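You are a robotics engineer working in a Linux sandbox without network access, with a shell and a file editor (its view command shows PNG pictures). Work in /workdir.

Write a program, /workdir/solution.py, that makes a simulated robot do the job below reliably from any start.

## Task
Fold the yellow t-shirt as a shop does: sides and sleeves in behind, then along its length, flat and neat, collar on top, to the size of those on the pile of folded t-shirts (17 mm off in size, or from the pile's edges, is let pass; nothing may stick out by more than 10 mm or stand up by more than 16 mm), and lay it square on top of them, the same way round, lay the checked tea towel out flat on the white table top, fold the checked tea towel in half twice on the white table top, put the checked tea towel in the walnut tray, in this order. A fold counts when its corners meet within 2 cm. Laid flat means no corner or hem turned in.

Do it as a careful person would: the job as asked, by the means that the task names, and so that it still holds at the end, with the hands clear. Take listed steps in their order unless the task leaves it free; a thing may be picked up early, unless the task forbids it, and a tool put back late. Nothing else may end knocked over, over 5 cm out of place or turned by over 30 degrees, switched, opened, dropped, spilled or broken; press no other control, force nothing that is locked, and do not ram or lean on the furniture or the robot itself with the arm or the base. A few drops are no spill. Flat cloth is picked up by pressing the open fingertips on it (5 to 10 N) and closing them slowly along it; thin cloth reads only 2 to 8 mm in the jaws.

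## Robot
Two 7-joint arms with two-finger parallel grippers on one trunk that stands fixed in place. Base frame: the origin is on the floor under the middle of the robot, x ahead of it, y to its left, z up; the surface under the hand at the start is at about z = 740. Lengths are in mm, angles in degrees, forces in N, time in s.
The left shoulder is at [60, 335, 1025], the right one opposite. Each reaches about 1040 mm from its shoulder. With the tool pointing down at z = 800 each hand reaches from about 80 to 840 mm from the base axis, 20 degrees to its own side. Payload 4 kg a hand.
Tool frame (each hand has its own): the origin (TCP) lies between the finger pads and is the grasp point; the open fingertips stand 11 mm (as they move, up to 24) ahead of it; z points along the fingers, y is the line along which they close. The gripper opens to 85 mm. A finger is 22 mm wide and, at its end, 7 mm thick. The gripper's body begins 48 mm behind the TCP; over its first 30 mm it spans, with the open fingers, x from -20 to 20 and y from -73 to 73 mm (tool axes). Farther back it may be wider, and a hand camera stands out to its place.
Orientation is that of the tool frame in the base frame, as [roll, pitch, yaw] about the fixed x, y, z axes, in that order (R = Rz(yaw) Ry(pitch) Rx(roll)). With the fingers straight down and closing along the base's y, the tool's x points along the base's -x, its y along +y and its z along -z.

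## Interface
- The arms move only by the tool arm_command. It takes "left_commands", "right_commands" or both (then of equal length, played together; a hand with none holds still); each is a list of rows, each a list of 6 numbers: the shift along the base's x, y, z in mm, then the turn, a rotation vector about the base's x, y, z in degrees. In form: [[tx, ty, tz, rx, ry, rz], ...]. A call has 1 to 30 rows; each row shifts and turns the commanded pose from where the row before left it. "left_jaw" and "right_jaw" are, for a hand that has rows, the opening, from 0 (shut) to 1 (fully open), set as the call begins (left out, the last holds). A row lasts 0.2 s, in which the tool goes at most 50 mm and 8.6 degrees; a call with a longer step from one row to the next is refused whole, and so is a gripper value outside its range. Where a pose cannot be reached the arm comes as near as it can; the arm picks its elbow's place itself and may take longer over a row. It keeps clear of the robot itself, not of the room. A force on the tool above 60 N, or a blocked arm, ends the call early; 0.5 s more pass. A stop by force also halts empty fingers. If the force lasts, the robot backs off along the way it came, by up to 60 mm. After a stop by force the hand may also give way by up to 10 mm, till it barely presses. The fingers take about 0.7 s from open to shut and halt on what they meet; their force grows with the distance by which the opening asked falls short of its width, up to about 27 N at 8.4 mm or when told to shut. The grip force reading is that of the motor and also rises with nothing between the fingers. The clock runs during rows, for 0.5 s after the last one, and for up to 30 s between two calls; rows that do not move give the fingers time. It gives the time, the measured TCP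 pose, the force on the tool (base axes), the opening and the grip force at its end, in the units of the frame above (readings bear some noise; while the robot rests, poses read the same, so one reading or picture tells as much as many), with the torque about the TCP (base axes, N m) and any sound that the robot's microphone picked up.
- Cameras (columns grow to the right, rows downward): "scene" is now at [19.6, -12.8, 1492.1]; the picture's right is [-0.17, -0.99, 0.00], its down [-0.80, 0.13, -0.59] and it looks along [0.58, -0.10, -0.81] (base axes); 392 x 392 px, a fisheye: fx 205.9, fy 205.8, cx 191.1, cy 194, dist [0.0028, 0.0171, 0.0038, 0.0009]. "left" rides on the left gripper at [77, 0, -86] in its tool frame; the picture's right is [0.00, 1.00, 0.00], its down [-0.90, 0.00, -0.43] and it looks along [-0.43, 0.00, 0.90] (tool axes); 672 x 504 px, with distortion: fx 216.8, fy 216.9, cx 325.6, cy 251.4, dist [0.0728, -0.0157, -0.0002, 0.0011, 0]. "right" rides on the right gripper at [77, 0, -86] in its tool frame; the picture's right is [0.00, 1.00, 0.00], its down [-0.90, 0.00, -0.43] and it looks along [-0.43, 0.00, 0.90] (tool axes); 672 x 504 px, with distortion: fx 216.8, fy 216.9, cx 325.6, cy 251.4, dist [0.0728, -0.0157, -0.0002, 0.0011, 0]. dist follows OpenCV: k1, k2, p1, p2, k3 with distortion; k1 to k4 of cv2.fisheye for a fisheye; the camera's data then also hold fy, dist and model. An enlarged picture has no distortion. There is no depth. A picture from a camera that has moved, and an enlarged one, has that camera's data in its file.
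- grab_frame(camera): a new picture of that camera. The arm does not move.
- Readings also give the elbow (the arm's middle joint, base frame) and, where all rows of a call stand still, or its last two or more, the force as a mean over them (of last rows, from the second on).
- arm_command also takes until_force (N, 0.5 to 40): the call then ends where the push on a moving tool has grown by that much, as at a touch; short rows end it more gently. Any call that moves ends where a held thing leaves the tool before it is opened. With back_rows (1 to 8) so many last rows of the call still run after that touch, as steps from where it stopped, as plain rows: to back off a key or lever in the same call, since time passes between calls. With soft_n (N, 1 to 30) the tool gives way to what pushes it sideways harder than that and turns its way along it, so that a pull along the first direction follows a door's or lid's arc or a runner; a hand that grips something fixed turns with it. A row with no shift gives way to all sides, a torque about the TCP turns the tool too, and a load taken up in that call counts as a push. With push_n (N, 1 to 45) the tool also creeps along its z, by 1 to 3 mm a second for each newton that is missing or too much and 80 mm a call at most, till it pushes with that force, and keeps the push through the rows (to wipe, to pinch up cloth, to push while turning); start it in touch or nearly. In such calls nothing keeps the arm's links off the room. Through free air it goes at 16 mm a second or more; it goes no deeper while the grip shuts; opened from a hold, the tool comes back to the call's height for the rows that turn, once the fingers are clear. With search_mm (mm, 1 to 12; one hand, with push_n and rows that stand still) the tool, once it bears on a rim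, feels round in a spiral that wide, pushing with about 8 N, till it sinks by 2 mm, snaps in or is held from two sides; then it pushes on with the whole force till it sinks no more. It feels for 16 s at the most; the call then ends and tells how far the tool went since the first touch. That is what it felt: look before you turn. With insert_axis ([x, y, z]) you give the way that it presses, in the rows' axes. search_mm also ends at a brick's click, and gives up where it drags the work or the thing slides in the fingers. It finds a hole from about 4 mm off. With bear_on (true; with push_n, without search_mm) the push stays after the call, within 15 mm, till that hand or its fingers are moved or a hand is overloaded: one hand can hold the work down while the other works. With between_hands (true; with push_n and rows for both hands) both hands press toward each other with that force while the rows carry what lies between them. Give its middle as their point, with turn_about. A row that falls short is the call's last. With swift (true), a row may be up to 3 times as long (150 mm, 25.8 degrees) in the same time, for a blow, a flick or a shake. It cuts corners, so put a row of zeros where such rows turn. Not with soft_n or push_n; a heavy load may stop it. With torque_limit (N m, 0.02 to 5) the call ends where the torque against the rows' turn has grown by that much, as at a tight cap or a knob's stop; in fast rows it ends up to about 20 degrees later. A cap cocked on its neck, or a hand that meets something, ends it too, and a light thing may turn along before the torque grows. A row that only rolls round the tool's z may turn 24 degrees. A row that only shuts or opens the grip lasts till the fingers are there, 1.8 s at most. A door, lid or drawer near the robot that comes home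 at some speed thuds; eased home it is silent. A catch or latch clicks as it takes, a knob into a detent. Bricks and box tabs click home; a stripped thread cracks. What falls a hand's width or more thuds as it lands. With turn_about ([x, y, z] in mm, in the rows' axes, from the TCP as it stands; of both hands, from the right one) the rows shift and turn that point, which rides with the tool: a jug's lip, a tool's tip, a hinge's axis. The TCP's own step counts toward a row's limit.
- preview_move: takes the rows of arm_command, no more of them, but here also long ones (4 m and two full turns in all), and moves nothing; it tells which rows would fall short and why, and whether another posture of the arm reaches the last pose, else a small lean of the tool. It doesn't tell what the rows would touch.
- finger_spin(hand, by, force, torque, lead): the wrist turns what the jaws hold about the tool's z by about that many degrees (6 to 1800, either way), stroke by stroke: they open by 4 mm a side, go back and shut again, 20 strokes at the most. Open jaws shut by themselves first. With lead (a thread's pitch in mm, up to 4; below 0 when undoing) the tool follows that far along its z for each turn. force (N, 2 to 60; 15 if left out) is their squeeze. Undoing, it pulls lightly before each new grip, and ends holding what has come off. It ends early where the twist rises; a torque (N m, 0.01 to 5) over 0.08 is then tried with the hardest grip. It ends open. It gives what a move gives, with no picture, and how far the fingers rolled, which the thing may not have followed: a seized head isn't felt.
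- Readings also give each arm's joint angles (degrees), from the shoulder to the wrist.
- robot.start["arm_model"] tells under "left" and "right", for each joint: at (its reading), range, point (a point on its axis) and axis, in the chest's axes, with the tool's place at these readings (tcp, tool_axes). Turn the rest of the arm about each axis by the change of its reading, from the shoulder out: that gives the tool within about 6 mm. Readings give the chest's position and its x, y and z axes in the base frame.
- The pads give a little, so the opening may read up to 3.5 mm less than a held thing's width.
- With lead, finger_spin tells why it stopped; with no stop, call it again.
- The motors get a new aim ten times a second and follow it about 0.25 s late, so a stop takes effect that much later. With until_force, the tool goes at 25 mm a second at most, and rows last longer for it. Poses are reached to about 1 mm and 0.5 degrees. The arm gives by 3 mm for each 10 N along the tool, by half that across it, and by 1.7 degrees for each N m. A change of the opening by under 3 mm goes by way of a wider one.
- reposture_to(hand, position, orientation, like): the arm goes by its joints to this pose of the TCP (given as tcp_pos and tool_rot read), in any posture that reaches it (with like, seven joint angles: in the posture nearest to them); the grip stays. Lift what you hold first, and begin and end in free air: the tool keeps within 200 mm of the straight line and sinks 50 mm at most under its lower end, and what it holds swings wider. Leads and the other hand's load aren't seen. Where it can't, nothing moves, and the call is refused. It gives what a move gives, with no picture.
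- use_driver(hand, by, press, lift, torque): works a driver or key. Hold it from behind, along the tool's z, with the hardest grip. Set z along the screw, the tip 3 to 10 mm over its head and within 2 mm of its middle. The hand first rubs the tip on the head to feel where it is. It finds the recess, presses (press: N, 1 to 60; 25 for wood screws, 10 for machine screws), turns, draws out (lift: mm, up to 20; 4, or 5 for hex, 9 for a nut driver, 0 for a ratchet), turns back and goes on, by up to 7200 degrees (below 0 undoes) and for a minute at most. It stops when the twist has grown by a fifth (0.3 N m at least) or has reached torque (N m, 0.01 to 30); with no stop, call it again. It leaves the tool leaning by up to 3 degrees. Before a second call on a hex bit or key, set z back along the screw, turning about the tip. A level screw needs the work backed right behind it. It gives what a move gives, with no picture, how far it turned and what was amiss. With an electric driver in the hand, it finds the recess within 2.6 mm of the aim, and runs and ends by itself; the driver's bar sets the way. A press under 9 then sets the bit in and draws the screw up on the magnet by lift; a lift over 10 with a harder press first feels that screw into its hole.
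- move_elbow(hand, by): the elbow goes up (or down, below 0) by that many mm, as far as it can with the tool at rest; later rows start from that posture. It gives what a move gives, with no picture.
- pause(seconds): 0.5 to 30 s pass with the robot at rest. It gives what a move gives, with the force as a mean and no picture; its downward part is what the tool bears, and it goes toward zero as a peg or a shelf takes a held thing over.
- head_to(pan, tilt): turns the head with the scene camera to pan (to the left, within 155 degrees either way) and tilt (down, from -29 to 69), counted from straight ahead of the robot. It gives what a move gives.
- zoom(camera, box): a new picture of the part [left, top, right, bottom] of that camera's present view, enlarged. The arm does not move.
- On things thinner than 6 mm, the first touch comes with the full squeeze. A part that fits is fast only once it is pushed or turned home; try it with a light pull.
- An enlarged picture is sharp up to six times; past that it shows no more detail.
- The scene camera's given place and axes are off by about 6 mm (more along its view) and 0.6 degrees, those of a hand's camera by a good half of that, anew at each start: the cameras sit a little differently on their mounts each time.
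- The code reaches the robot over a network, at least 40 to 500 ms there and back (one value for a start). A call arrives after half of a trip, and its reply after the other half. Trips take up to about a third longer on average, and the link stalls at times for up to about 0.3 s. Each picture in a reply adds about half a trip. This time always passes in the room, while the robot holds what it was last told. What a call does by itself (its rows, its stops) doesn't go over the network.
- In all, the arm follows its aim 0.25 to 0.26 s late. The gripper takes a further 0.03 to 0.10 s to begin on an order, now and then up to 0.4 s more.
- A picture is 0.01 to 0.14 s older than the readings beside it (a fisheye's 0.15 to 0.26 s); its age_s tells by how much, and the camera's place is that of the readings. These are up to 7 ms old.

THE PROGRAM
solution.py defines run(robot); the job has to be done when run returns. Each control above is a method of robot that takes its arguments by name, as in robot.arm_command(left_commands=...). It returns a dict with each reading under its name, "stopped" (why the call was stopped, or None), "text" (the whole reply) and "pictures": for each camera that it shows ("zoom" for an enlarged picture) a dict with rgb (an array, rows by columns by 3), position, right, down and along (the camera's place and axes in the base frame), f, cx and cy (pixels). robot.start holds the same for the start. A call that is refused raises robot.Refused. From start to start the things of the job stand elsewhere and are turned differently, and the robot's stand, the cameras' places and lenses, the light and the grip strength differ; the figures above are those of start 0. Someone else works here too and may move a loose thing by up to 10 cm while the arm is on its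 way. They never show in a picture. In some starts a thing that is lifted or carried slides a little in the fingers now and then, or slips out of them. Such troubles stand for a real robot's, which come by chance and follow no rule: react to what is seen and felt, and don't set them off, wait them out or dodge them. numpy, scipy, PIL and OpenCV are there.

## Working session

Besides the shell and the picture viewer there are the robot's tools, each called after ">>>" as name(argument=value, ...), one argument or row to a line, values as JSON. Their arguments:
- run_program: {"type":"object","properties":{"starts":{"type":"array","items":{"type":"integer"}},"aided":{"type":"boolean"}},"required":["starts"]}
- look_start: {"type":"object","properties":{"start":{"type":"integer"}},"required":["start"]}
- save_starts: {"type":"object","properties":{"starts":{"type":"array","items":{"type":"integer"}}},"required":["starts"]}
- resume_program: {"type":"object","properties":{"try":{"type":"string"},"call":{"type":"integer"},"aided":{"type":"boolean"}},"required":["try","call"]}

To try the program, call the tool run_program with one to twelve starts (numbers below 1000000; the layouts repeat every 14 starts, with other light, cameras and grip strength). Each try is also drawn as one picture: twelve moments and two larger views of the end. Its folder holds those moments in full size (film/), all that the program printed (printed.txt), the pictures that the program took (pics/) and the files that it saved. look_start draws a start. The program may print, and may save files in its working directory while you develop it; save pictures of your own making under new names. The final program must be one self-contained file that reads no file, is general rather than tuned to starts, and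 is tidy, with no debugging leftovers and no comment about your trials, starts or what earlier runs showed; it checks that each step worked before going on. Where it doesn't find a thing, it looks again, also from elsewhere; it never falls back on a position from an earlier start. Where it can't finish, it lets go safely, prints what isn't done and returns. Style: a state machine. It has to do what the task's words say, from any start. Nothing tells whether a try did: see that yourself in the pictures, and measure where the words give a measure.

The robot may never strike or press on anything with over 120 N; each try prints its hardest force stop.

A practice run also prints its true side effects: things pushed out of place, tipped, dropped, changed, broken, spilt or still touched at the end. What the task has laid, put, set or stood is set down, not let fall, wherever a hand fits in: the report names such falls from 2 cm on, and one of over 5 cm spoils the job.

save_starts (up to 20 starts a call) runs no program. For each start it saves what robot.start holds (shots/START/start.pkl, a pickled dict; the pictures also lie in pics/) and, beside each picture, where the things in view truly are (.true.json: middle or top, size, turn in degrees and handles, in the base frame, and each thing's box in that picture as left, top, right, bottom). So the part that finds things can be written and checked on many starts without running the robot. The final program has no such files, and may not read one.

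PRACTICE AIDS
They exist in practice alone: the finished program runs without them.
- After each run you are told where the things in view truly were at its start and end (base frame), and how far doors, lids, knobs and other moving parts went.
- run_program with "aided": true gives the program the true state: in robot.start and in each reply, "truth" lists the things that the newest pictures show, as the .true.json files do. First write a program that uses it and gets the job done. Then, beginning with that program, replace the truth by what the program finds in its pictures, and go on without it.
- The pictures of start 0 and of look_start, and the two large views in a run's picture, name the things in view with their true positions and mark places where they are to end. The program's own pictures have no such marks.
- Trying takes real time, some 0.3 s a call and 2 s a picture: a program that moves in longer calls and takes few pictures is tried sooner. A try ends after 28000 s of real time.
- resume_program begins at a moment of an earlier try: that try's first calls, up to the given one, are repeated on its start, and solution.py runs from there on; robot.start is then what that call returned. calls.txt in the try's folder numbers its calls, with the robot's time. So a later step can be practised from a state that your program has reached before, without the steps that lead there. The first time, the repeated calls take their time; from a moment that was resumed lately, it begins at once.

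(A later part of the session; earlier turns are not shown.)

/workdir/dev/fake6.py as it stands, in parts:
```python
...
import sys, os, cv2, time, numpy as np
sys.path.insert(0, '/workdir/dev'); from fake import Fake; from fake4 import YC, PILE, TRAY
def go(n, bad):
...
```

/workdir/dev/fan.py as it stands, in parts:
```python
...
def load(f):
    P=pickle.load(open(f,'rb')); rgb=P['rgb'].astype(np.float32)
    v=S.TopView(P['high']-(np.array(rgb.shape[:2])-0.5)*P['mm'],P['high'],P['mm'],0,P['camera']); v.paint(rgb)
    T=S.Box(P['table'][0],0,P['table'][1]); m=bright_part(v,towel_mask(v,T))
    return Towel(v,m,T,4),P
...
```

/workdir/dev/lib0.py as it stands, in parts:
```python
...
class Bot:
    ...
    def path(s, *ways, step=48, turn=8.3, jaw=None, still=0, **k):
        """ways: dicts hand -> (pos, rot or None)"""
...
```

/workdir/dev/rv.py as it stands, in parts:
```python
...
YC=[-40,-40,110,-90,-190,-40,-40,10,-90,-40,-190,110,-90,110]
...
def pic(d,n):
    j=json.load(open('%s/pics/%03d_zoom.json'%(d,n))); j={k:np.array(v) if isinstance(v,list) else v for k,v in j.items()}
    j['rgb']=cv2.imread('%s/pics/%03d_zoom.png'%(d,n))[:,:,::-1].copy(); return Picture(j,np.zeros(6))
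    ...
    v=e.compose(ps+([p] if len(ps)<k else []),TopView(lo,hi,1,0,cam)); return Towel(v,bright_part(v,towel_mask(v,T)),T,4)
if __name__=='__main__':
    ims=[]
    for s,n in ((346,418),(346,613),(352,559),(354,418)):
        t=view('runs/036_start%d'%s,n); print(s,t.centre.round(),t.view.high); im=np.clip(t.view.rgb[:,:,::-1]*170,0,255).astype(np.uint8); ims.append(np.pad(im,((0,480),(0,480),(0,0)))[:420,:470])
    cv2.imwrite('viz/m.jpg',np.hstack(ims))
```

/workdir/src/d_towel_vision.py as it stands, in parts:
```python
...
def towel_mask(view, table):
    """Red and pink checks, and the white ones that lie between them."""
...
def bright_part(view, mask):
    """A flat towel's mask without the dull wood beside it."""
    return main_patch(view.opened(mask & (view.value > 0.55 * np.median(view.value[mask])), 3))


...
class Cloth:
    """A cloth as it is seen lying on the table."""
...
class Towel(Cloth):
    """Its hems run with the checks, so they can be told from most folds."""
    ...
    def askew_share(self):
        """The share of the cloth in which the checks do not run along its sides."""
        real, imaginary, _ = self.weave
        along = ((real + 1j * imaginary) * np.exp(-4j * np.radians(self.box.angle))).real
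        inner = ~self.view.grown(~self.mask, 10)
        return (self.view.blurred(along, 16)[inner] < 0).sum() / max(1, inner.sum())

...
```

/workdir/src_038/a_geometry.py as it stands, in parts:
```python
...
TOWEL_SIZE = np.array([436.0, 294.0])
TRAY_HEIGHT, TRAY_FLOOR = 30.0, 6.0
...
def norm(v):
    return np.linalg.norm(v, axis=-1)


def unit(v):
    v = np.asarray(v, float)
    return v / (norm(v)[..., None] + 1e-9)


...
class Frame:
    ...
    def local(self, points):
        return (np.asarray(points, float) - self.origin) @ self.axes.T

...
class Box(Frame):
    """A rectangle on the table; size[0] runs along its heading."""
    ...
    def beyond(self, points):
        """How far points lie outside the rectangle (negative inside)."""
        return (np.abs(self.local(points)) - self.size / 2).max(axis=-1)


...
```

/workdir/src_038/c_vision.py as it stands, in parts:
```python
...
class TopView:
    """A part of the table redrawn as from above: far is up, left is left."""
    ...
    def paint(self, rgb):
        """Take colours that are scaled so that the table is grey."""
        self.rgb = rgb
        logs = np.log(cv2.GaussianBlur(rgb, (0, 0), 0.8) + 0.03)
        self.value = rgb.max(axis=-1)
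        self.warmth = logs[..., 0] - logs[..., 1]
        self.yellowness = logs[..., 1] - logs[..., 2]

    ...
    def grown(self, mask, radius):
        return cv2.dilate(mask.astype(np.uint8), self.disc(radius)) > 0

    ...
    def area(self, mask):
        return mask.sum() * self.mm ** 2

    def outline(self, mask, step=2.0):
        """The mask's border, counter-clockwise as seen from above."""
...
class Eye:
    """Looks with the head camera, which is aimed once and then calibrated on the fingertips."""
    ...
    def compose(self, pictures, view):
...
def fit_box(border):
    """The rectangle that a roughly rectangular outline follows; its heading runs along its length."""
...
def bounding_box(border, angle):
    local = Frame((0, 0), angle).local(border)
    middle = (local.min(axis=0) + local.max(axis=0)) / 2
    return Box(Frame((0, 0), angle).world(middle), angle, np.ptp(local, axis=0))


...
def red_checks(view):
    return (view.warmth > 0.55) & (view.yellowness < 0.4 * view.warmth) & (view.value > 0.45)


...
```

View /workdir/viz/a.jpg

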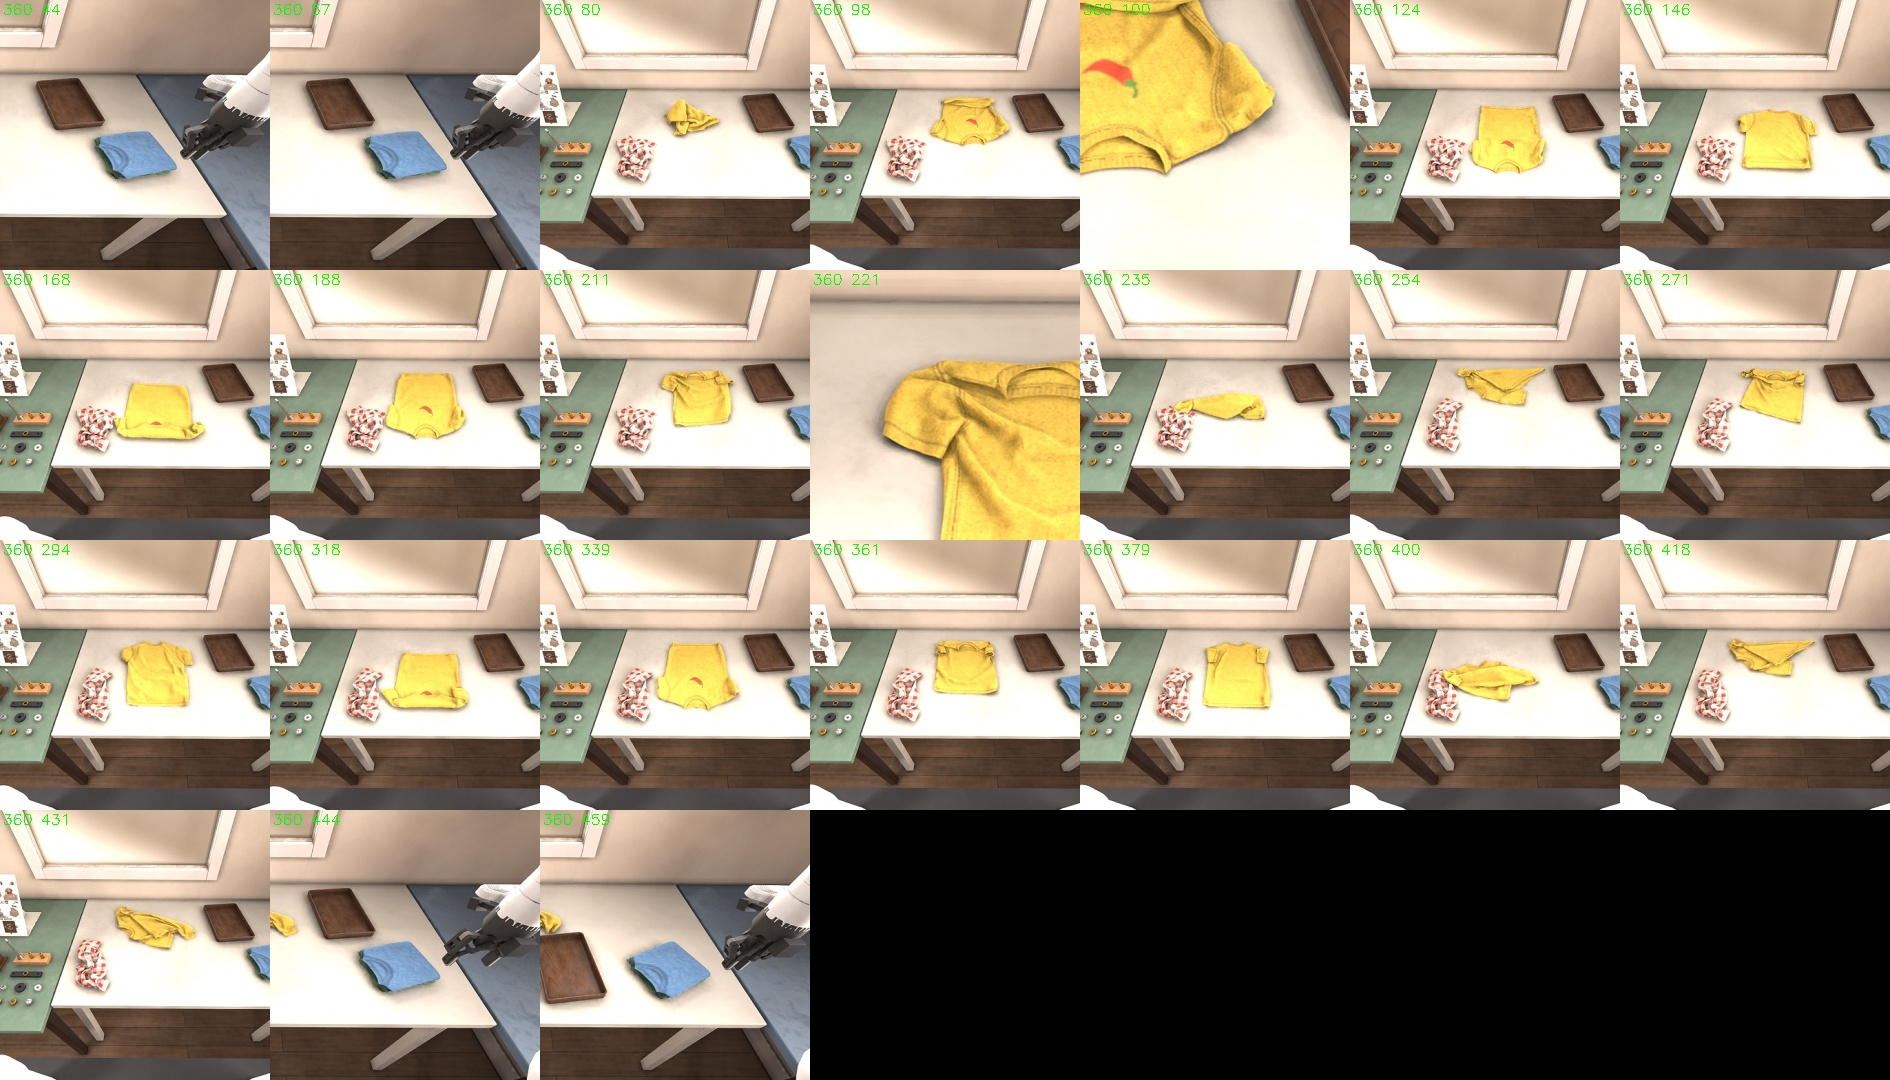

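View /workdir/viz/b.jpg

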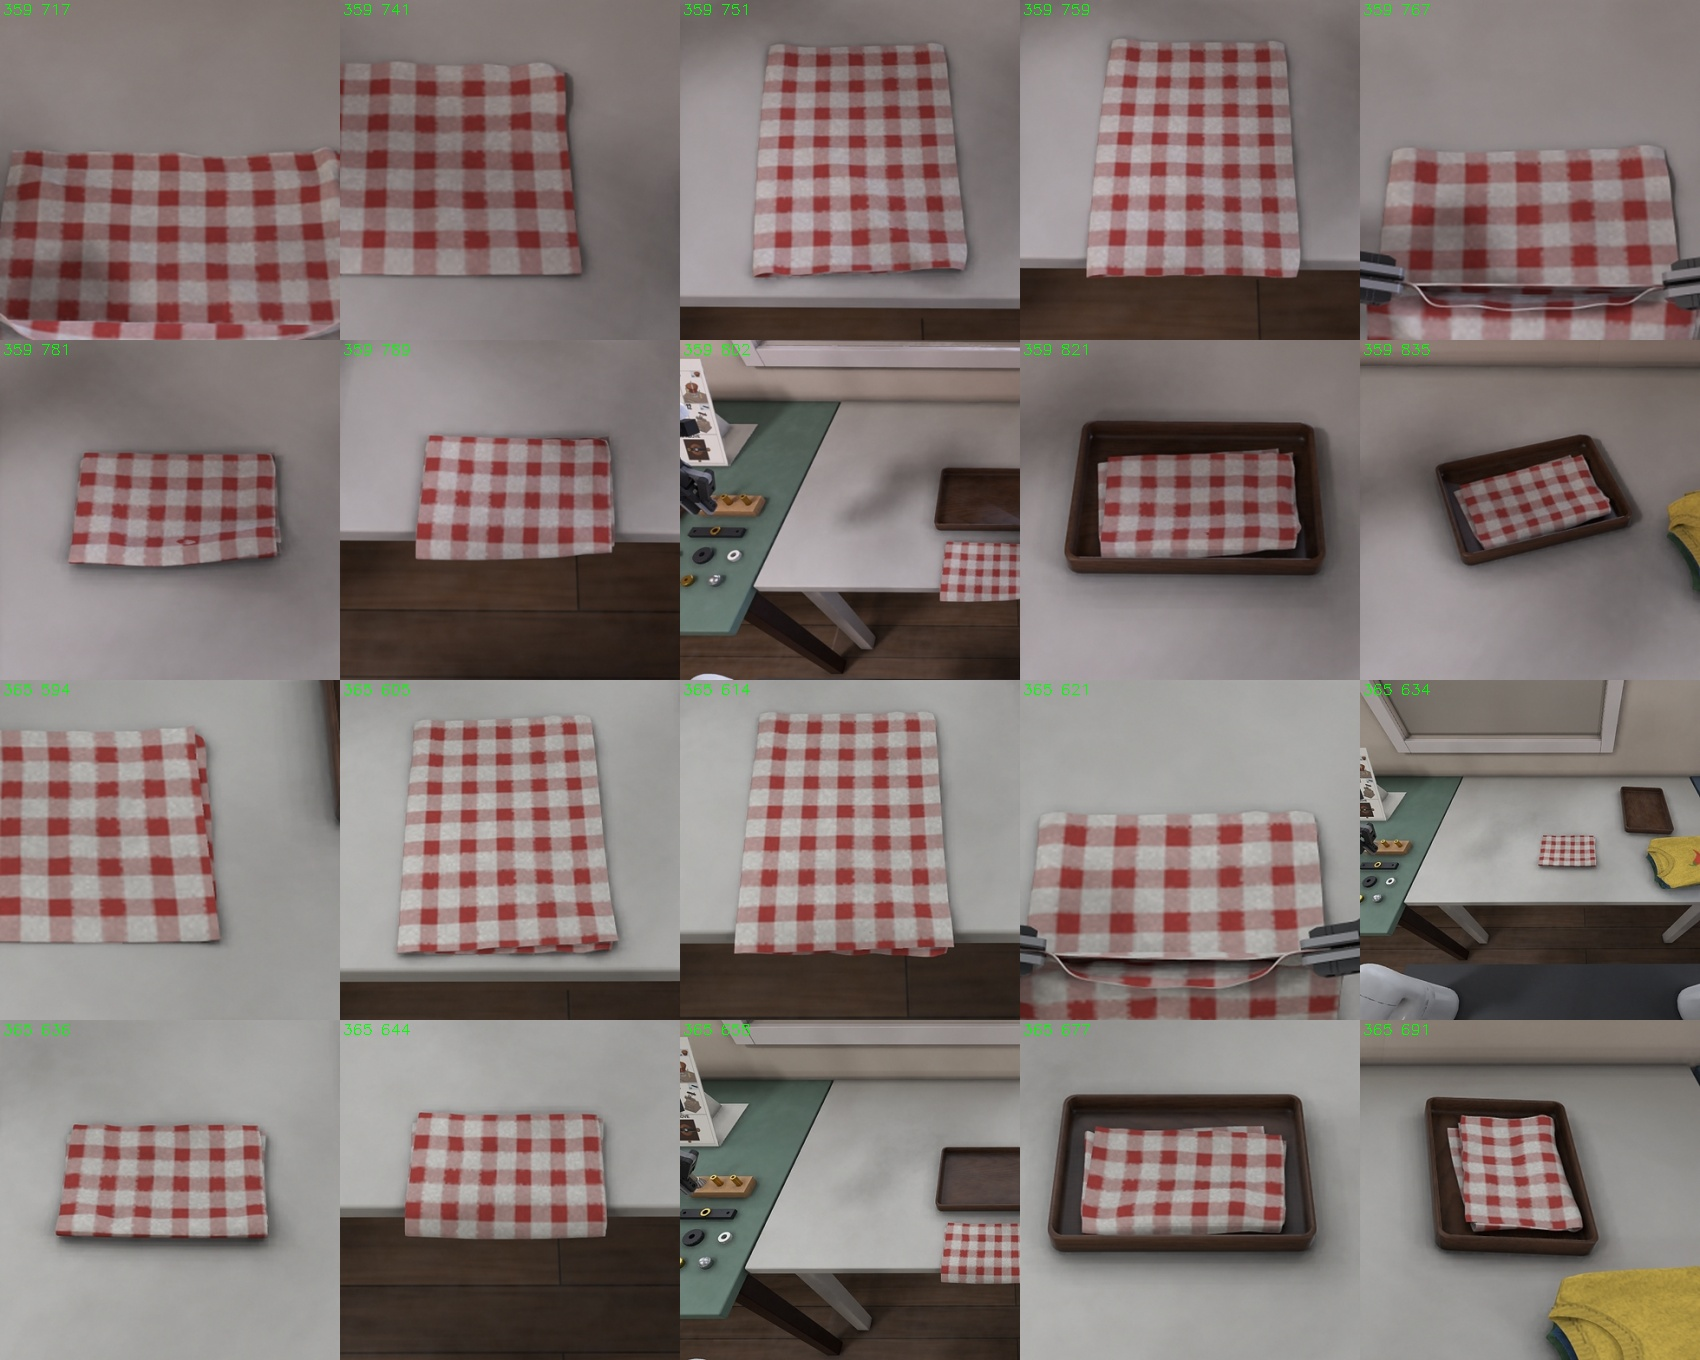

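```bash
cd /workdir; grep -n "def compose" -A26 src/c_vision.py; grep -n "def paint" -A16 src/c_vision.py; grep -n "grey" src/*.py | head -20; grep -n "def shirt_mask" -A10 src/*.py; grep -n "print_shows" src/*.py; grep -n "def bright_part" -A10 src/*.py; grep -n "def corner_losses" -A10 src/*.py;  grep -n "def side_lengths" -A8 src/*.py; grep -n "def fit_box" -A22 src/*.py; ls runs/0*/v*spread_shirt_shirt.pkl | wc -l; ls runs/0*/v*check_towel_towel.pkl | wc -l; python3 -c "
import pickle,glob
P=pickle.load(open(sorted(glob.glob('runs/0*/v*spread_shirt_shirt.pkl'))[-1],'rb')); print({k:(v if k!='rgb' else (v.shape,v.dtype)) for k,v in P.items()})"
```

```text
145:    def compose(self, pictures, view):
146-        points = np.dstack([view.points, np.full(view.shape, self.arms.table_z + view.height)])
147-        rgb = np.zeros(view.shape + (3,), np.float32)
148-        nearest = np.full(view.shape, np.inf)
149-        for picture in pictures:
150-            colours, inside = picture.colours(points)
151-            off_centre = np.abs(picture.pixels(points) - len(picture.data["rgb"]) / 2).max(axis=-1)
152-            better = inside & (off_centre < nearest)
153-            rgb[better], nearest[better] = colours[better], off_centre[better]
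154-        view.paint(rgb / self.table_colour(rgb[np.isfinite(nearest)]).astype(np.float32))
155-        return view
156-
157-    def table_colour(self, colours):
158-        """The table's colour among these: the commonest bright tint at first, later the like of it."""
159-        colours = colours[::5] + 1.0
160-        tints = -np.diff(np.log(colours), axis=1)
161-        if self.grey is None:
162-            bright = colours.min(axis=1) >= np.median(colours.min(axis=1))
163-            self.grey = np.median(colours[bright], axis=0)
164-        alike = norm(tints + np.diff(np.log(self.grey))) < 0.08
165-        return np.median(colours[alike], axis=0) if alike.mean() > 0.03 else self.grey
166-
167-    def fingertip(self, hand):
168-        """(picture data, true point, its pixel) for the end of the dark line between the shut pads."""
169-        tip, turn = self.arms.measured(hand)
170-        side, across, down = turn.as_matrix().T
171-        mark, mm = tip - 11 * side, 0.25
33:    def paint(self, rgb):
34-        """Take colours that are scaled so that the table is grey."""
35-        self.rgb = rgb
36-        logs = np.log(cv2.GaussianBlur(rgb, (0, 0), 0.8) + 0.03)
37-        self.value = rgb.max(axis=-1)
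38-        self.warmth = logs[..., 0] - logs[..., 1]
39-        self.yellowness = logs[..., 1] - logs[..., 2]
40-
41-    def place(self, columns_rows):
42-        return self.high - np.asarray(columns_rows, float)[..., ::-1] * self.mm
43-
44-    def pixel(self, points):
45-        return ((self.high - points) / self.mm)[..., ::-1]
46-
47-    def read(self, image, points):
48-        at = np.moveaxis(self.pixel(np.atleast_2d(points))[..., ::-1], -1, 0)
49-        return ndimage.map_coordinates(image, at, order=0 if image.dtype == bool else 1, mode="nearest")
src/c_vision.py:34:        """Take colours that are scaled so that the table is grey."""
src/c_vision.py:114:        self.grey = None
src/c_vision.py:161:        if self.grey is None:
src/c_vision.py:163:            self.grey = np.median(colours[bright], axis=0)
src/c_vision.py:164:        alike = norm(tints + np.diff(np.log(self.grey))) < 0.08
src/c_vision.py:165:        return np.median(colours[alike], axis=0) if alike.mean() > 0.03 else self.grey
src/c_vision.py:174:        grey = cv2.GaussianBlur(picture.colours(mark + grid)[0].mean(axis=-1), (0, 0), 1) + 8
src/c_vision.py:175:        ridge = np.minimum(np.roll(grey, 9, axis=1), np.roll(grey, -9, axis=1)) - grey
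src/c_vision.py:180:        if strength < 0.12 * grey[row, column]:
src/c_vision.py:226:def shirt_mask(view, table):
src/c_vision.py-227-    yellow = (view.yellowness > 0.45) & (view.yellowness > 1.5 * view.warmth) & (view.warmth > -0.1)
src/c_vision.py-228-    return main_patch(view.opened(yellow & (table.beyond(view.points) < 60), 1.5))
src/c_vision.py-229-
src/c_vision.py-230-
src/c_vision.py-231-def red_checks(view):
src/c_vision.py-232-    return (view.warmth > 0.55) & (view.yellowness < 0.4 * view.warmth) & (view.value > 0.45)
src/c_vision.py-233-
src/c_vision.py-234-
src/c_vision.py-235-def find_tray(view, table):
src/c_vision.py-236-    brown = (view.warmth > 0.12) & (view.yellowness > -0.2) & (view.yellowness < 0.55) & (view.value < 0.8)
src/e_shirt_vision.py:31:        self.print_shows = view.area(mask & (view.warmth > 0.75) & ~view.grown(~mask, 6)) > 150
src/g_job.py:168:        if shirt.area > 1.15e5 and shirt.print_shows:
src/g_job.py:201:        face_down = top_shows and not shirt.print_shows
src/g_job.py:259:        if self.fault(not shirt.print_shows or stray > 14 or abs(size[0] - self.STRIP_LENGTH) > 35
src/g_job.py:276:        if self.fault(not shirt.print_shows or abs(strip.size[0] - self.STRIP_LENGTH) > 30
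src/g_job.py:316:        if self.fault(not shirt.print_shows or off > 20 or max(left_stray, right_stray) > 10 or bare > 1500,
src/d_towel_vision.py:19:def bright_part(view, mask):
src/d_towel_vision.py-20-    """A flat towel's mask without the dull wood beside it."""
src/d_towel_vision.py-21-    return main_patch(view.opened(mask & (view.value > 0.55 * np.median(view.value[mask])), 3))
src/d_towel_vision.py-22-
src/d_towel_vision.py-23-
src/d_towel_vision.py-24-def with_white_hems(view, mask, table):
src/d_towel_vision.py-25-    """The mask, grown to the smoothest line along which the brightness steps down to the table."""
src/d_towel_vision.py-26-    border = view.outline(view.closed(mask, 6), 1.5)
src/d_towel_vision.py-27-    normals = unit(ndimage.gaussian_filter1d(outward(border), 4, axis=0, mode="wrap"))
src/d_towel_vision.py-28-    offsets = np.arange(-3, 15, 0.5)
src/d_towel_vision.py-29-
src/d_towel_vision.py:189:    def corner_losses(self):
src/d_towel_vision.py-190-        """How far the cloth falls short of each point at which two of its sides would meet."""
src/d_towel_vision.py-191-        local, lines = self.box.local(self.border), self.side_lines()
src/d_towel_vision.py-192-        losses = []
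src/d_towel_vision.py-193-        for a, b in ((1, 1), (-1, 1), (-1, -1), (1, -1)):
src/d_towel_vision.py-194-            meet = np.linalg.solve([[1, -lines[0, a][0]], [-lines[1, b][0], 1]], [lines[0, a][1], lines[1, b][1]])
src/d_towel_vision.py-195-            losses.append(((meet - local) @ unit([a, b])).min())
src/d_towel_vision.py-196-        return np.array(losses)
src/d_towel_vision.py-197-
src/d_towel_vision.py-198-
src/d_towel_vision.py:160:    def side_lengths(self):
src/d_towel_vision.py-161-        """Between the corners: a row of length and width for each pair of opposite sides."""
src/d_towel_vision.py-162-        return norm(self.corners - np.roll(self.corners, -1, axis=0)).reshape(2, 2)
src/d_towel_vision.py-163-
src/d_towel_vision.py-164-    def side_lines(self):
src/d_towel_vision.py-165-        """The lines that the ends (0) and the sides (1) of the box follow, by (axis, sign)."""
src/d_towel_vision.py-166-        local = self.box.local(self.border)
src/d_towel_vision.py-167-        lines = {}
src/d_towel_vision.py-168-        for axis, sign in itertools.product((0, 1), (1, -1)):
src/c_vision.py:196:def fit_box(border):
src/c_vision.py-197-    """The rectangle that a roughly rectangular outline follows; its heading runs along its length."""
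src/c_vision.py-198-    (x, y), size, angle = cv2.minAreaRect(border.astype(np.float32))
src/c_vision.py-199-    box = Box((x, y), angle, size) if size[0] >= size[1] else Box((x, y), angle + 90, size[::-1])
src/c_vision.py-200-
src/c_vision.py-201-    def errors(v):
src/c_vision.py-202-        return Box(v[:2], v[2], v[3:]).beyond(border)
src/c_vision.py-203-
src/c_vision.py-204-    v = optimize.least_squares(errors, np.r_[box.origin, box.angle, box.size], loss="cauchy", f_scale=2).x
src/c_vision.py-205-    return Box(v[:2], v[2], v[3:])
src/c_vision.py-206-
src/c_vision.py-207-
src/c_vision.py-208-def bounding_box(border, angle):
src/c_vision.py-209-    local = Frame((0, 0), angle).local(border)
src/c_vision.py-210-    middle = (local.min(axis=0) + local.max(axis=0)) / 2
src/c_vision.py-211-    return Box(Frame((0, 0), angle).world(middle), angle, np.ptp(local, axis=0))
src/c_vision.py-212-
src/c_vision.py-213-
src/c_vision.py-214-def find_table(view):
src/c_vision.py-215-    xs, ys = np.moveaxis(view.points, -1, 0)
src/c_vision.py-216-    plain = (np.hypot(view.warmth, view.yellowness) < 0.1) & (view.value > 0.45)
src/c_vision.py-217-    white = main_patch(view.opened(plain & (xs < xs.max() - 150), 8))
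src/c_vision.py-218-    if view.area(white) < 2e5:
281
62
{'high': array([861.21081198, 185.59012059]), 'mm': 1.0, 'camera': array([2.80032959e+01, 7.89899631e-02, 7.56119425e+02]), 'rgb': ((518, 428, 3), dtype('float16')), 'table': (array([ 697., -190.]), array([ 690., 1192.])), 'truth': {'name': 'yellow t-shirt', 'centre': [583.0, -22.0, 745.0], 'corners': [[420.0, 116.0, 743.0], [421.0, -164.0, 744.0], [817.0, -170.0, 743.0], [804.0, 130.0, 749.0]], 'top_z': 769.0, 'own_corners': [[818.0, -161.0, 750.0], [806.0, 121.0, 745.0], [514.0, 109.0, 741.0], [470.0, -167.0, 742.0]], 'lies_open': 0.85, 'neck': [395.0, -32.0, 745.0]}, 'all': {'yellow t-shirt': {'name': 'yellow t-shirt', 'centre': [583.0, -22.0, 745.0], 'corners': [[420.0, 116.0, 743.0], [421.0, -164.0, 744.0], [817.0, -170.0, 743.0], [804.0, 130.0, 749.0]], 'top_z': 769.0, 'own_corners': [[818.0, -161.0, 750.0], [806.0, 121.0, 745.0], [514.0, 109.0, 741.0], [470.0, -167.0, 742.0]], 'lies_open': 0.85, 'neck': [395.0, -32.0, 745.0]}, 'checked tea towel': {'name': 'checked tea towel', 'centre': [476.0, 280.0, 757.0], 'corners': [[352.0, 196.0, 759.0], [402.0, 171.0, 751.0], [607.0, 306.0, 752.0], [597.0, 394.0, 756.0]], 'top_z': 802.0, 'own_corners': [[409.0, 265.0, 741.0], [352.0, 196.0, 759.0], [539.0, 246.0, 741.0], [607.0, 346.0, 741.0]], 'lies_open': 0.23}, 'white table top': {'name': 'white table top', 'top': [699.0, -190.0, 740.0], 'size': [1190.0, 690.0], 'yaw': 90.0}, 'linen tray': {'name': 'linen tray', 'top': [804.0, -397.0, 746.0], 'size': [263.0, 188.0], 'yaw': 179.0}, 'long brass spacer': {'name': 'long brass spacer', 'centre': [569.0, 558.0, 773.0], 'size': [15.0, 14.0, 42.0], 'yaw': -90.0, 'tilt': 0, 'foot_top_z': [752.0, 794.0]}, 'nylon collar': {'name': 'nylon collar', 'centre': [424.0, 485.0, 745.0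], 'size': [26.0, 25.0, 10.0], 'yaw': -90.0, 'tilt': 0, 'foot_top_z': [740.0, 750.0]}, 'domed nut': {'name': 'domed nut', 'centre': [359.0, 495.0, 751.0], 'size': [25.0, 24.0, 23.0], 'yaw': -90.0, 'tilt': 0, 'foot_top_z': [740.0, 763.0]}, 'thumb nut': {'name': 'thumb nut', 'centre': [359.0, 620.0, 746.0], 'size': [25.0, 24.0, 12.0], 'yaw': -90.0, 'tilt': 0, 'foot_top_z': [740.0, 752.0]}, 'grind wheel': {'name': 'grind wheel', 'centre': [424.0, 560.0, 746.0], 'size': [42.0, 40.0, 12.0], 'yaw': -90.0, 'tilt': 0, 'foot_top_z': [740.0, 752.0]}, 'coil spring': {'name': 'coil spring', 'centre': [424.0, 630.0, 748.0], 'size': [18.0, 18.0, 16.0], 'yaw': -90.0, 'tilt': 0, 'foot_top_z': [740.0, 756.0]}, 'iron bridge': {'name': 'iron bridge', 'centre': [489.0, 560.0, 748.0], 'size': [132.0, 24.0, 16.0], 'yaw': -90.0, 'tilt': 0, 'foot_top_z': [740.0, 756.0]}, 'burr spindle': {'name': 'burr spindle', 'centre': [569.0, 610.0, 820.0], 'size': [29.0, 28.0, 145.0], 'yaw': -90.0, 'tilt': 0, 'foot_top_z': [747.0, 892.0]}, 'pin block': {'name': 'pin block', 'centre': [569.0, 560.0, 752.0], 'size': [150.0, 52.0, 24.0], 'yaw': -90.0, 'tilt': 0, 'foot_top_z': [740.0, 764.0]}, 'mill box': {'name': 'mill box', 'centre': [507.0, 760.0, 816.0], 'size': [148.0, 152.0, 153.0], 'yaw': -90.0, 'tilt': 0, 'foot_top_z': [740.0, 893.0]}, 'folded blue t-shirt': {'name': 'folded blue t-shirt', 'centre': [539.0, -581.0, 771.0], 'size': [189.0, 229.0, 21.0], 'yaw': 14.0, 'tilt': 0, 'foot_top_z': [761.0, 782.0]}, 'folded green t-shirt': {'name': 'folded green t-shirt', 'centre': [538.0, -567.0, 750.0], 'size': [189.0, 229.0, 21.0], 'yaw': 11.0, 'tilt': 0, 'foot_top_z': [738.0, 762.0]}, 'walnut tray': {'name': 'walnut tray', 'centre': [804.0, -397.0, 755.0], 'size': [275.0, 200.0, 30.0], 'yaw': 179.0, 'tilt': 0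, 'foot_top_z': [740.0, 770.0]}}, 'pile': (array([ 538.67578546, -578.13081858]), 105.00202433705039, array([224.66904332, 181.12681281]))}
```

```bash
cd /workdir; cat > /tmp/pr.py <<'EOF'
import sys,glob,pickle; sys.path.insert(0,'/workdir/dev')
import rv
from rv import *
def groups(d):
    n=sorted(int(f.split('/')[-1].split('_')[0]) for f in glob.glob(d+'/pics/*_zoom.png')); G=[]
    for k in n:
        if G and k==G[-1][-1]+1: G[-1].append(k)
        else: G.append([k])
    return G
def gview(d,n,mask_of):
    e=Eye.__new__(Eye); e.arms=A; e.grey=None; s=int(d[-3:]); T=Box((699,YC[s%14]),0,(690,1190)); p=pic(d,n); cam=p.position-[0,0,740]
    v=e.compose([p],TopView(np.array([290,-390.]),(1100,500),2,0,cam)); b=v.outline(mask_of(v,T)); lo,hi=b.min(0)-40,b.max(0)+40
    k=np.ceil((hi-lo)/[412,330]).prod(); ps=[]
    for i in range(int(k)):
        try: ps.append(pic(d,n+1+i))
        except OSError: break
    v=e.compose(ps+([p] if len(ps)<k else []),TopView(lo,hi,1,0,cam)); return v,mask_of(v,T),T
def pview(f,mask_of):
    P=pickle.load(open(f,'rb')); rgb=P['rgb'].astype(np.float32)
    v=TopView(P['high']-(np.array(rgb.shape[:2])-0.5)*P['mm'],P['high'],P['mm'],0,P['camera']); v.paint(rgb)
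    T=Box(P['table'][0],0,P['table'][1]); return v,mask_of(v,T),T,P
def pf(v,m):
    inner=m&~v.grown(~m,6); w,y=v.warmth,v.yellowness
    return [int(v.area(inner&(w>0.75))),int(v.area(inner&(w>0.55))),int(v.area(inner&(w>0.4)&(w>y))),int(v.area(inner&(w>0.3)&(w>y))),round(float(np.median(w[m])),2),round(float(np.sort(w[inner])[-300]),2)]
def s1(x):
    try:
        v,m=(gview(*x,shirt_mask) if isinstance(x,tuple) else pview(x,shirt_mask))[:2]; return x,pf(v,m)
    except Exception as e: return None
def tf(v,m,T):
    b=Cloth(v,bright_part(v,m),TRAY_FLOOR+3,TRAY_FLOOR+9).border; box=fit_box(b); bb=bounding_box(b,box.angle)
    t=Towel(v,bright_part(v,m),T,4); loc=bb.local(b)
    loss=[((bb.size/2*[a,c]-loc)@unit([a,c])).min() for a,c in ((1,1),(-1,1),(-1,-1),(1,-1))]
    return np.r_[bb.size-TOWEL_SIZE/2,cv2.contourArea(b.astype(np.float32))/TOWEL_SIZE.prod()*400,max(loss),np.percentile(abs(box.beyond(b)),95),t.askew_share()*100].round(1).tolist()
def t1(x):
    try:
        if x.endswith('pkl'):
            v,m,T,P=pview(x,towel_mask); c=np.array(P['truth']['own_corners']); return x[5:17],round(norm(c[:,None]-c).max()),tf(v,m,T)
        g=[g for g in groups(x) if len(g)>=7][-1]; return x[5:17],(g[0],len(g)),tf(*gview(x,g[3],towel_mask))
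    except Exception as e: return x,-1,repr(e)[:40]
if __name__=='__main__':
    from multiprocessing import Pool
    with Pool(8) as p:
        for r in p.map(s1,[('runs/038_start360',n) for n in (124,146,168,188,211,294,339,361,379)]): print(r)
        fs=sorted(glob.glob('runs/0*/v*_shirt.pkl')); R=[r for r in p.map(s1,fs) if r]; F=np.array([r[1] for r in R]); up=F[:,0]>150
        print(len(R),up.sum()); print(np.percentile(F[up],[0,5,50,100],axis=0).round(2).tolist()); print(np.percentile(F[~up],[0,50,95,100],axis=0).round(2).tolist())
        for r in R:
            if r[1][0]<=150 and r[1][2]>100: print(r)
        for r in p.map(t1,sorted(glob.glob('runs/03[68]_*'))): print(r)
        R=[r for r in p.map(t1,sorted(glob.glob('runs/0*/v*check_towel_towel.pkl'))) if r[1]>=0]
        for r in sorted(R,key=lambda r:r[1]): print(*r)
EOF
timeout 150 python3 /tmp/pr.py
```

```text
(('runs/038_start360', 124), [17, 881, 1000, 1001, 0.04, 0.69])
(('runs/038_start360', 146), [0, 0, 0, 0, 0.02, 0.2])
(('runs/038_start360', 168), [0, 466, 535, 535, 0.01, 0.62])
(('runs/038_start360', 188), [0, 958, 1073, 1074, 0.04, 0.69])
(('runs/038_start360', 211), [0, 0, 0, 0, 0.09, 0.2])
(('runs/038_start360', 294), [0, 0, 0, 0, 0.05, 0.18])
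(('runs/038_start360', 339), [0, 979, 1111, 1112, 0.04, 0.68])
(('runs/038_start360', 361), [0, 0, 0, 0, 0.07, 0.19])
(('runs/038_start360', 379), [0, 0, 0, 0, 0.03, 0.18])
837 541
[[218.0, 280.0, 237.0, 237.0, 0.12, 0.5], [704.0, 892.0, 910.0, 910.0, 0.13, 0.86], [953.0, 1165.0, 1190.0, 1190.0, 0.14, 0.9], [1538.0, 1869.0, 1905.0, 1905.0, 0.18, 0.97]]
[[0.0, 0.0, 0.0, 0.0, 0.13, 0.17], [0.0, 0.0, 0.0, 0.0, 0.15, 0.24], [0.0, 0.0, 0.0, 0.0, 0.16, 0.32], [20.0, 55.0, 14.0, 14.0, 0.17, 0.35]]
('036_start344', (488, 8), [0.0, -2.0, 94.4, 10.2, 1.9, 0.0])
('036_start345', (470, 8), [-2.2, 0.3, 90.8, 13.9, 4.1, 0.0])
('036_start346', (691, 8), [-2.8, 15.2, 92.0, 20.3, 12.3, 0.0])
('036_start347', (488, 9), [0.4, 1.5, 96.8, 8.3, 2.1, 0.0])
('runs/036_start348', -1, "ValueError('max() iterable argument is e")
('036_start349', (193, 10), [-175.2, -120.8, 2.4, 10.2, 3.6, 14.1])
('036_start350', (563, 8), [-2.6, -2.8, 93.3, 12.4, 4.3, 0.0])
('036_start351', (850, 8), [1.5, -0.5, 94.8, 10.2, 2.7, 0.0])
('036_start352', (790, 8), [6.4, 12.6, 101.6, 12.4, 3.5, 0.0])
('036_start353', (461, 8), [0.5, 1.0, 95.9, 8.2, 3.5, 0.0])
('036_start354', (862, 8), [0.8, 0.1, 95.0, 9.5, 4.1, 0.0])
('036_start355', (892, 8), [4.1, 3.1, 93.1, 15.4, 4.8, 0.0])
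('038_start356', (453, 8), [3.3, -0.6, 93.0, 18.7, 5.3, 0.0])
('038_start357', (600, 8), [1.6, 0.8, 97.0, 7.6, 2.1, 0.0])
('038_start358', (422, 8), [5.3, 1.5, 95.3, 12.4, 3.3, 0.0])
('038_start359', (817, 8), [6.7, -6.2, 92.7, 16.1, 4.1, 0.0])
('runs/038_start360', -1, "ValueError('max() iterable argument is e")
('038_start361', (461, 8), [1.0, -4.0, 91.5, 6.7, 2.8, 0.0])
('038_start362', (500, 8), [1.6, -4.1, 89.1, 15.2, 4.1, 0.0])
('038_start363', (480, 8), [0.9, 5.4, 98.0, 7.6, 3.1, 0.0])
('038_start364', (547, 8), [-0.7, 3.9, 95.2, 12.1, 2.7, 0.0])
('038_start365', (673, 8), [11.6, 4.7, 97.4, 18.7, 6.0, 0.0])
021_start181 7 [0.5, -4.6, 90.9, 13.2, 3.6, 0.0]
027_start268 8 [0.1, 2.4, 95.2, 13.4, 3.2, 0.0]
027_start272 8 [1.7, -2.0, 94.1, 8.7, 3.5, 0.0]
023_start193 9 [6.2, -3.1, 95.4, 11.3, 4.8, 0.0]
025_start231 9 [0.8, 1.1, 92.7, 17.5, 4.9, 0.0]
023_start223 10 [-0.3, -1.2, 95.1, 10.6, 1.8, 0.0]
027_start273 10 [-0.2, 1.2, 93.5, 10.8, 2.7, 0.0]
034_start324 10 [-0.4, -0.1, 92.5, 10.3, 4.4, 0.0]
025_start251 12 [-0.9, -2.1, 92.3, 19.1, 6.3, 0.0]
027_start269 12 [4.1, -2.0, 91.0, 15.7, 4.7, 0.0]
034_start343 12 [-0.8, -1.8, 94.9, 6.2, 1.7, 0.0]
023_start217 13 [1.3, -0.2, 97.0, 8.4, 2.0, 0.0]
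027_start274 13 [0.4, -3.8, 93.4, 11.4, 2.2, 0.0]
027_start276 13 [2.5, 0.2, 95.6, 10.7, 3.7, 0.0]
021_start156 14 [4.5, -1.0, 96.0, 9.6, 3.1, 0.0]
025_start226 14 [-7.9, 5.1, 85.3, 18.3, 15.9, 0.0]
028_start305 14 [-1.2, -0.8, 95.5, 6.0, 1.9, 0.0]
034_start321 14 [3.8, -3.3, 94.1, 7.0, 2.6, 0.0]
018_start67/ 15 [9.3, 10.0, 97.0, 14.7, 7.6, 0.0]
025_start263 15 [1.0, -0.5, 94.5, 9.0, 2.9, 0.0]
028_start291 15 [-1.0, -1.1, 93.8, 13.6, 2.5, 0.0]
028_start293 15 [3.9, 3.2, 95.0, 14.5, 3.9, 0.0]
021_start179 16 [12.4, -1.0, 98.5, 15.3, 5.5, 0.0]
025_start237 16 [2.1, 6.2, 95.5, 15.9, 4.4, 0.0]
027_start266 16 [4.8, 4.8, 97.5, 11.3, 3.4, 0.0]
023_start203 17 [4.1, -2.2, 93.9, 11.3, 3.0, 0.0]
025_start245 17 [3.8, 6.0, 96.8, 14.4, 4.0, 0.0]
025_start254 17 [0.6, 0.4, 96.2, 8.6, 2.1, 0.0]
025_start265 17 [0.2, 4.3, 96.1, 6.9, 3.4, 0.0]
027_start270 17 [-2.5, -1.0, 92.5, 12.2, 5.5, 0.0]
025_start235 18 [0.7, 4.9, 96.3, 10.9, 4.1, 0.0]
025_start240 18 [1.9, 6.3, 93.5, 20.8, 9.1, 0.0]
027_start271 18 [0.3, -0.6, 93.1, 14.0, 3.9, 0.0]
034_start329 20 [4.5, -2.7, 94.9, 8.8, 3.0, 0.0]
023_start207 25 [-2.7, -3.5, 90.9, 12.5, 4.9, 0.0]
025_start249 26 [1.1, -1.9, 94.9, 7.1, 2.0, 0.0]
027_start278 26 [5.1, 6.0, 94.6, 20.8, 5.1, 0.0]
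017_start67/ 35 [-1.8, 2.3, 90.6, 14.8, 7.9, 0.0]
034_start335 41 [3.5, -1.3, 92.8, 14.7, 5.4, 0.0]
011_start72/ 51 [17.8, 16.7, 101.1, 22.8, 16.4, 0.0]
023_start195 55 [13.2, 9.5, 96.2, 19.6, 16.5, 0.0]
011_start83/ 90 [8.5, 16.8, 94.2, 33.1, 14.2, 2.5]
011_start69/ 92 [-1.9, 56.0, 104.4, 58.9, 28.9, 0.9]
010_start45/ 106 [3.3, 18.1, 94.9, 30.6, 13.8, 17.1]
020_start67/ 127 [15.8, 4.2, 94.0, 32.0, 16.4, 3.5]
011_start67/ 129 [17.4, 55.3, 112.1, 46.6, 36.7, 17.5]
011_start91/ 191 [26.9, 58.5, 117.0, 44.2, 35.8, 14.3]
011_start77/ 194 [30.0, 56.6, 111.3, 43.0, 36.4, 22.9]
011_start95/ 198 [35.2, 65.5, 122.0, 48.3, 32.4, 26.7]
011_start58/ 207 [19.9, 60.0, 110.4, 65.2, 37.0, 28.3]
011_start55/ 242 [41.2, 70.3, 103.5, 113.5, 48.0, 77.4]
011_start86/ 253 [80.9, 45.9, 115.8, 73.1, 38.5, 81.4]
```

```bash
cd /workdir; sed -n 1,18p src/d_towel_vision.py; grep -n "^class Cloth" -A22 src/*.py; cat > /tmp/pr2.py <<'EOF'
import sys; sys.path.insert(0,'/tmp')
from pr import *
e=Eye.__new__(Eye); e.arms=A; e.grey=None; d='runs/038_start360'; T=Box((699,-190),0,(690,1190))
for n in (80,125,126,127,128,189,190,191,192):
    p=pic(d,n); v=e.compose([p],TopView(np.array([350,100.]),(700,400),1,0,p.position-[0,0,740]))
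    r=(v.warmth>0.2)&(v.yellowness<0.4*v.warmth)&(v.value>0.45)
    if r.sum()>200: print(n,r.sum(),red_checks(v).sum(),np.percentile(v.warmth[r],[25,50,75,90]).round(2),v.area(towel_mask(v,T)))
ims=[]
for x in ['runs/038_start%d'%s for s in (359,365,356,358,362,364)]+['runs/036_start%d'%s for s in (351,352,355)]+[sorted(glob.glob('runs/%s/v*check_towel_towel.pkl'%s))[-1] for s in ('027_start278','034_start335','023_start207','025_start240','021_start179','025_start226')]:
    if x.endswith('pkl'): v,m,T,P=pview(x,towel_mask)
    else: v,m,T=gview(x,[g for g in groups(x) if len(g)>=7][-1][3],towel_mask)
    im=np.clip(v.rgb[:,:,::-1]*170,0,255).astype(np.uint8).copy(); cs,_=cv2.findContours(bright_part(v,m).astype(np.uint8),cv2.RETR_EXTERNAL,cv2.CHAIN_APPROX_NONE); cv2.drawContours(im,cs,-1,(0,255,0),1)
    im=np.pad(im,((0,200),(0,200),(0,0)))[:250,:320].copy(); cv2.putText(im,x[5:17],(2,12),0,0.45,(0,255,255),1); ims.append(im)
cv2.imwrite('viz/m.jpg',cv2.resize(np.vstack([np.hstack(ims[i:i+5]) for i in (0,5,10)]),None,fx=1.2,fy=1.2))
EOF
timeout 100 python3 /tmp/pr2.py
```

```text
# ---------------------------------------------------------------- reading the towel

def towel_mask(view, table):
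    """Red and pink checks, and the white ones that lie between them."""
    red = view.opened(red_checks(view) & (table.beyond(view.points) < 60), 1.5)
    tinted = (view.warmth > 0.14) & (view.yellowness < 0.55 * view.warmth)
    tinted &= view.grown(red, 1.3 * CHECK) & (view.value > 0.45) | view.grown(red, 3 * CHECK) & (view.value > 0.75)
    half = round(0.68 * CHECK / view.mm)
    padded = np.pad(view.opened(tinted, 1).astype(np.uint8), half + 1)
    bridged = padded.copy()
    for angle in range(0, 180, 10):
        line = np.zeros((2 * half + 1, 2 * half + 1), np.uint8)
        end = np.round(half * ray(angle)).astype(int)
        cv2.line(line, (half - end).tolist(), (half + end).tolist(), 1)
        bridged |= cv2.morphologyEx(padded, cv2.MORPH_CLOSE, line | line[::-1, ::-1])
    return main_patch(bridged[half + 1:-half - 1, half + 1:-half - 1] > 0, red)


src/d_towel_vision.py:48:class Cloth:
src/d_towel_vision.py-49-    """A cloth as it is seen lying on the table."""
src/d_towel_vision.py-50-
src/d_towel_vision.py-51-    STEP = 2.0
src/d_towel_vision.py-52-
src/d_towel_vision.py-53-    def __init__(self, view, mask, near_height=1.0, far_height=2.0):
src/d_towel_vision.py-54-        self.view, self.mask = view, mask
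src/d_towel_vision.py-55-        self.border = view.footprint(mask, near_height, far_height)
src/d_towel_vision.py-56-        self.area = cv2.contourArea(self.border.astype(np.float32))
src/d_towel_vision.py-57-        self.centre = view.points[mask].mean(axis=0)
src/d_towel_vision.py-58-
src/d_towel_vision.py-59-    def extreme(self, direction):
src/d_towel_vision.py-60-        return self.border[(self.border @ direction).argmax()]
src/d_towel_vision.py-61-
src/d_towel_vision.py-62-    def closest(self, point):
src/d_towel_vision.py-63-        return self.border[norm(self.border - point).argmin()]
src/d_towel_vision.py-64-
src/d_towel_vision.py-65-    def inward(self, point, radius=45.0):
src/d_towel_vision.py-66-        """Direction from a point of the outline into the cloth."""
src/d_towel_vision.py-67-        cloth = self.view.points[self.mask]
src/d_towel_vision.py-68-        near = cloth[norm(cloth - point) < radius]
src/d_towel_vision.py-69-        return unit((near.mean(axis=0) if len(near) else self.centre) - point)
src/d_towel_vision.py-70-
80 13729 3994 [0.26 0.36 0.6  0.81] 31234
126 3846 1606 [0.28 0.43 0.79 0.89] 9196
128 509 328 [0.42 0.74 0.88 0.9 ] 1047
190 4835 2140 [0.29 0.47 0.8  0.9 ] 11220
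192 269 170 [0.4  0.7  0.87 0.88] 442
/workdir/solution.py:626: RuntimeWarning: Mean of empty slice.
  return np.median(colours[alike], axis=0) if alike.mean() > 0.03 else self.grey
numpy/_core/_methods.py:144: RuntimeWarning: invalid value encountered in scalar divide
  ret = ret.dtype.type(ret / rcount)
```

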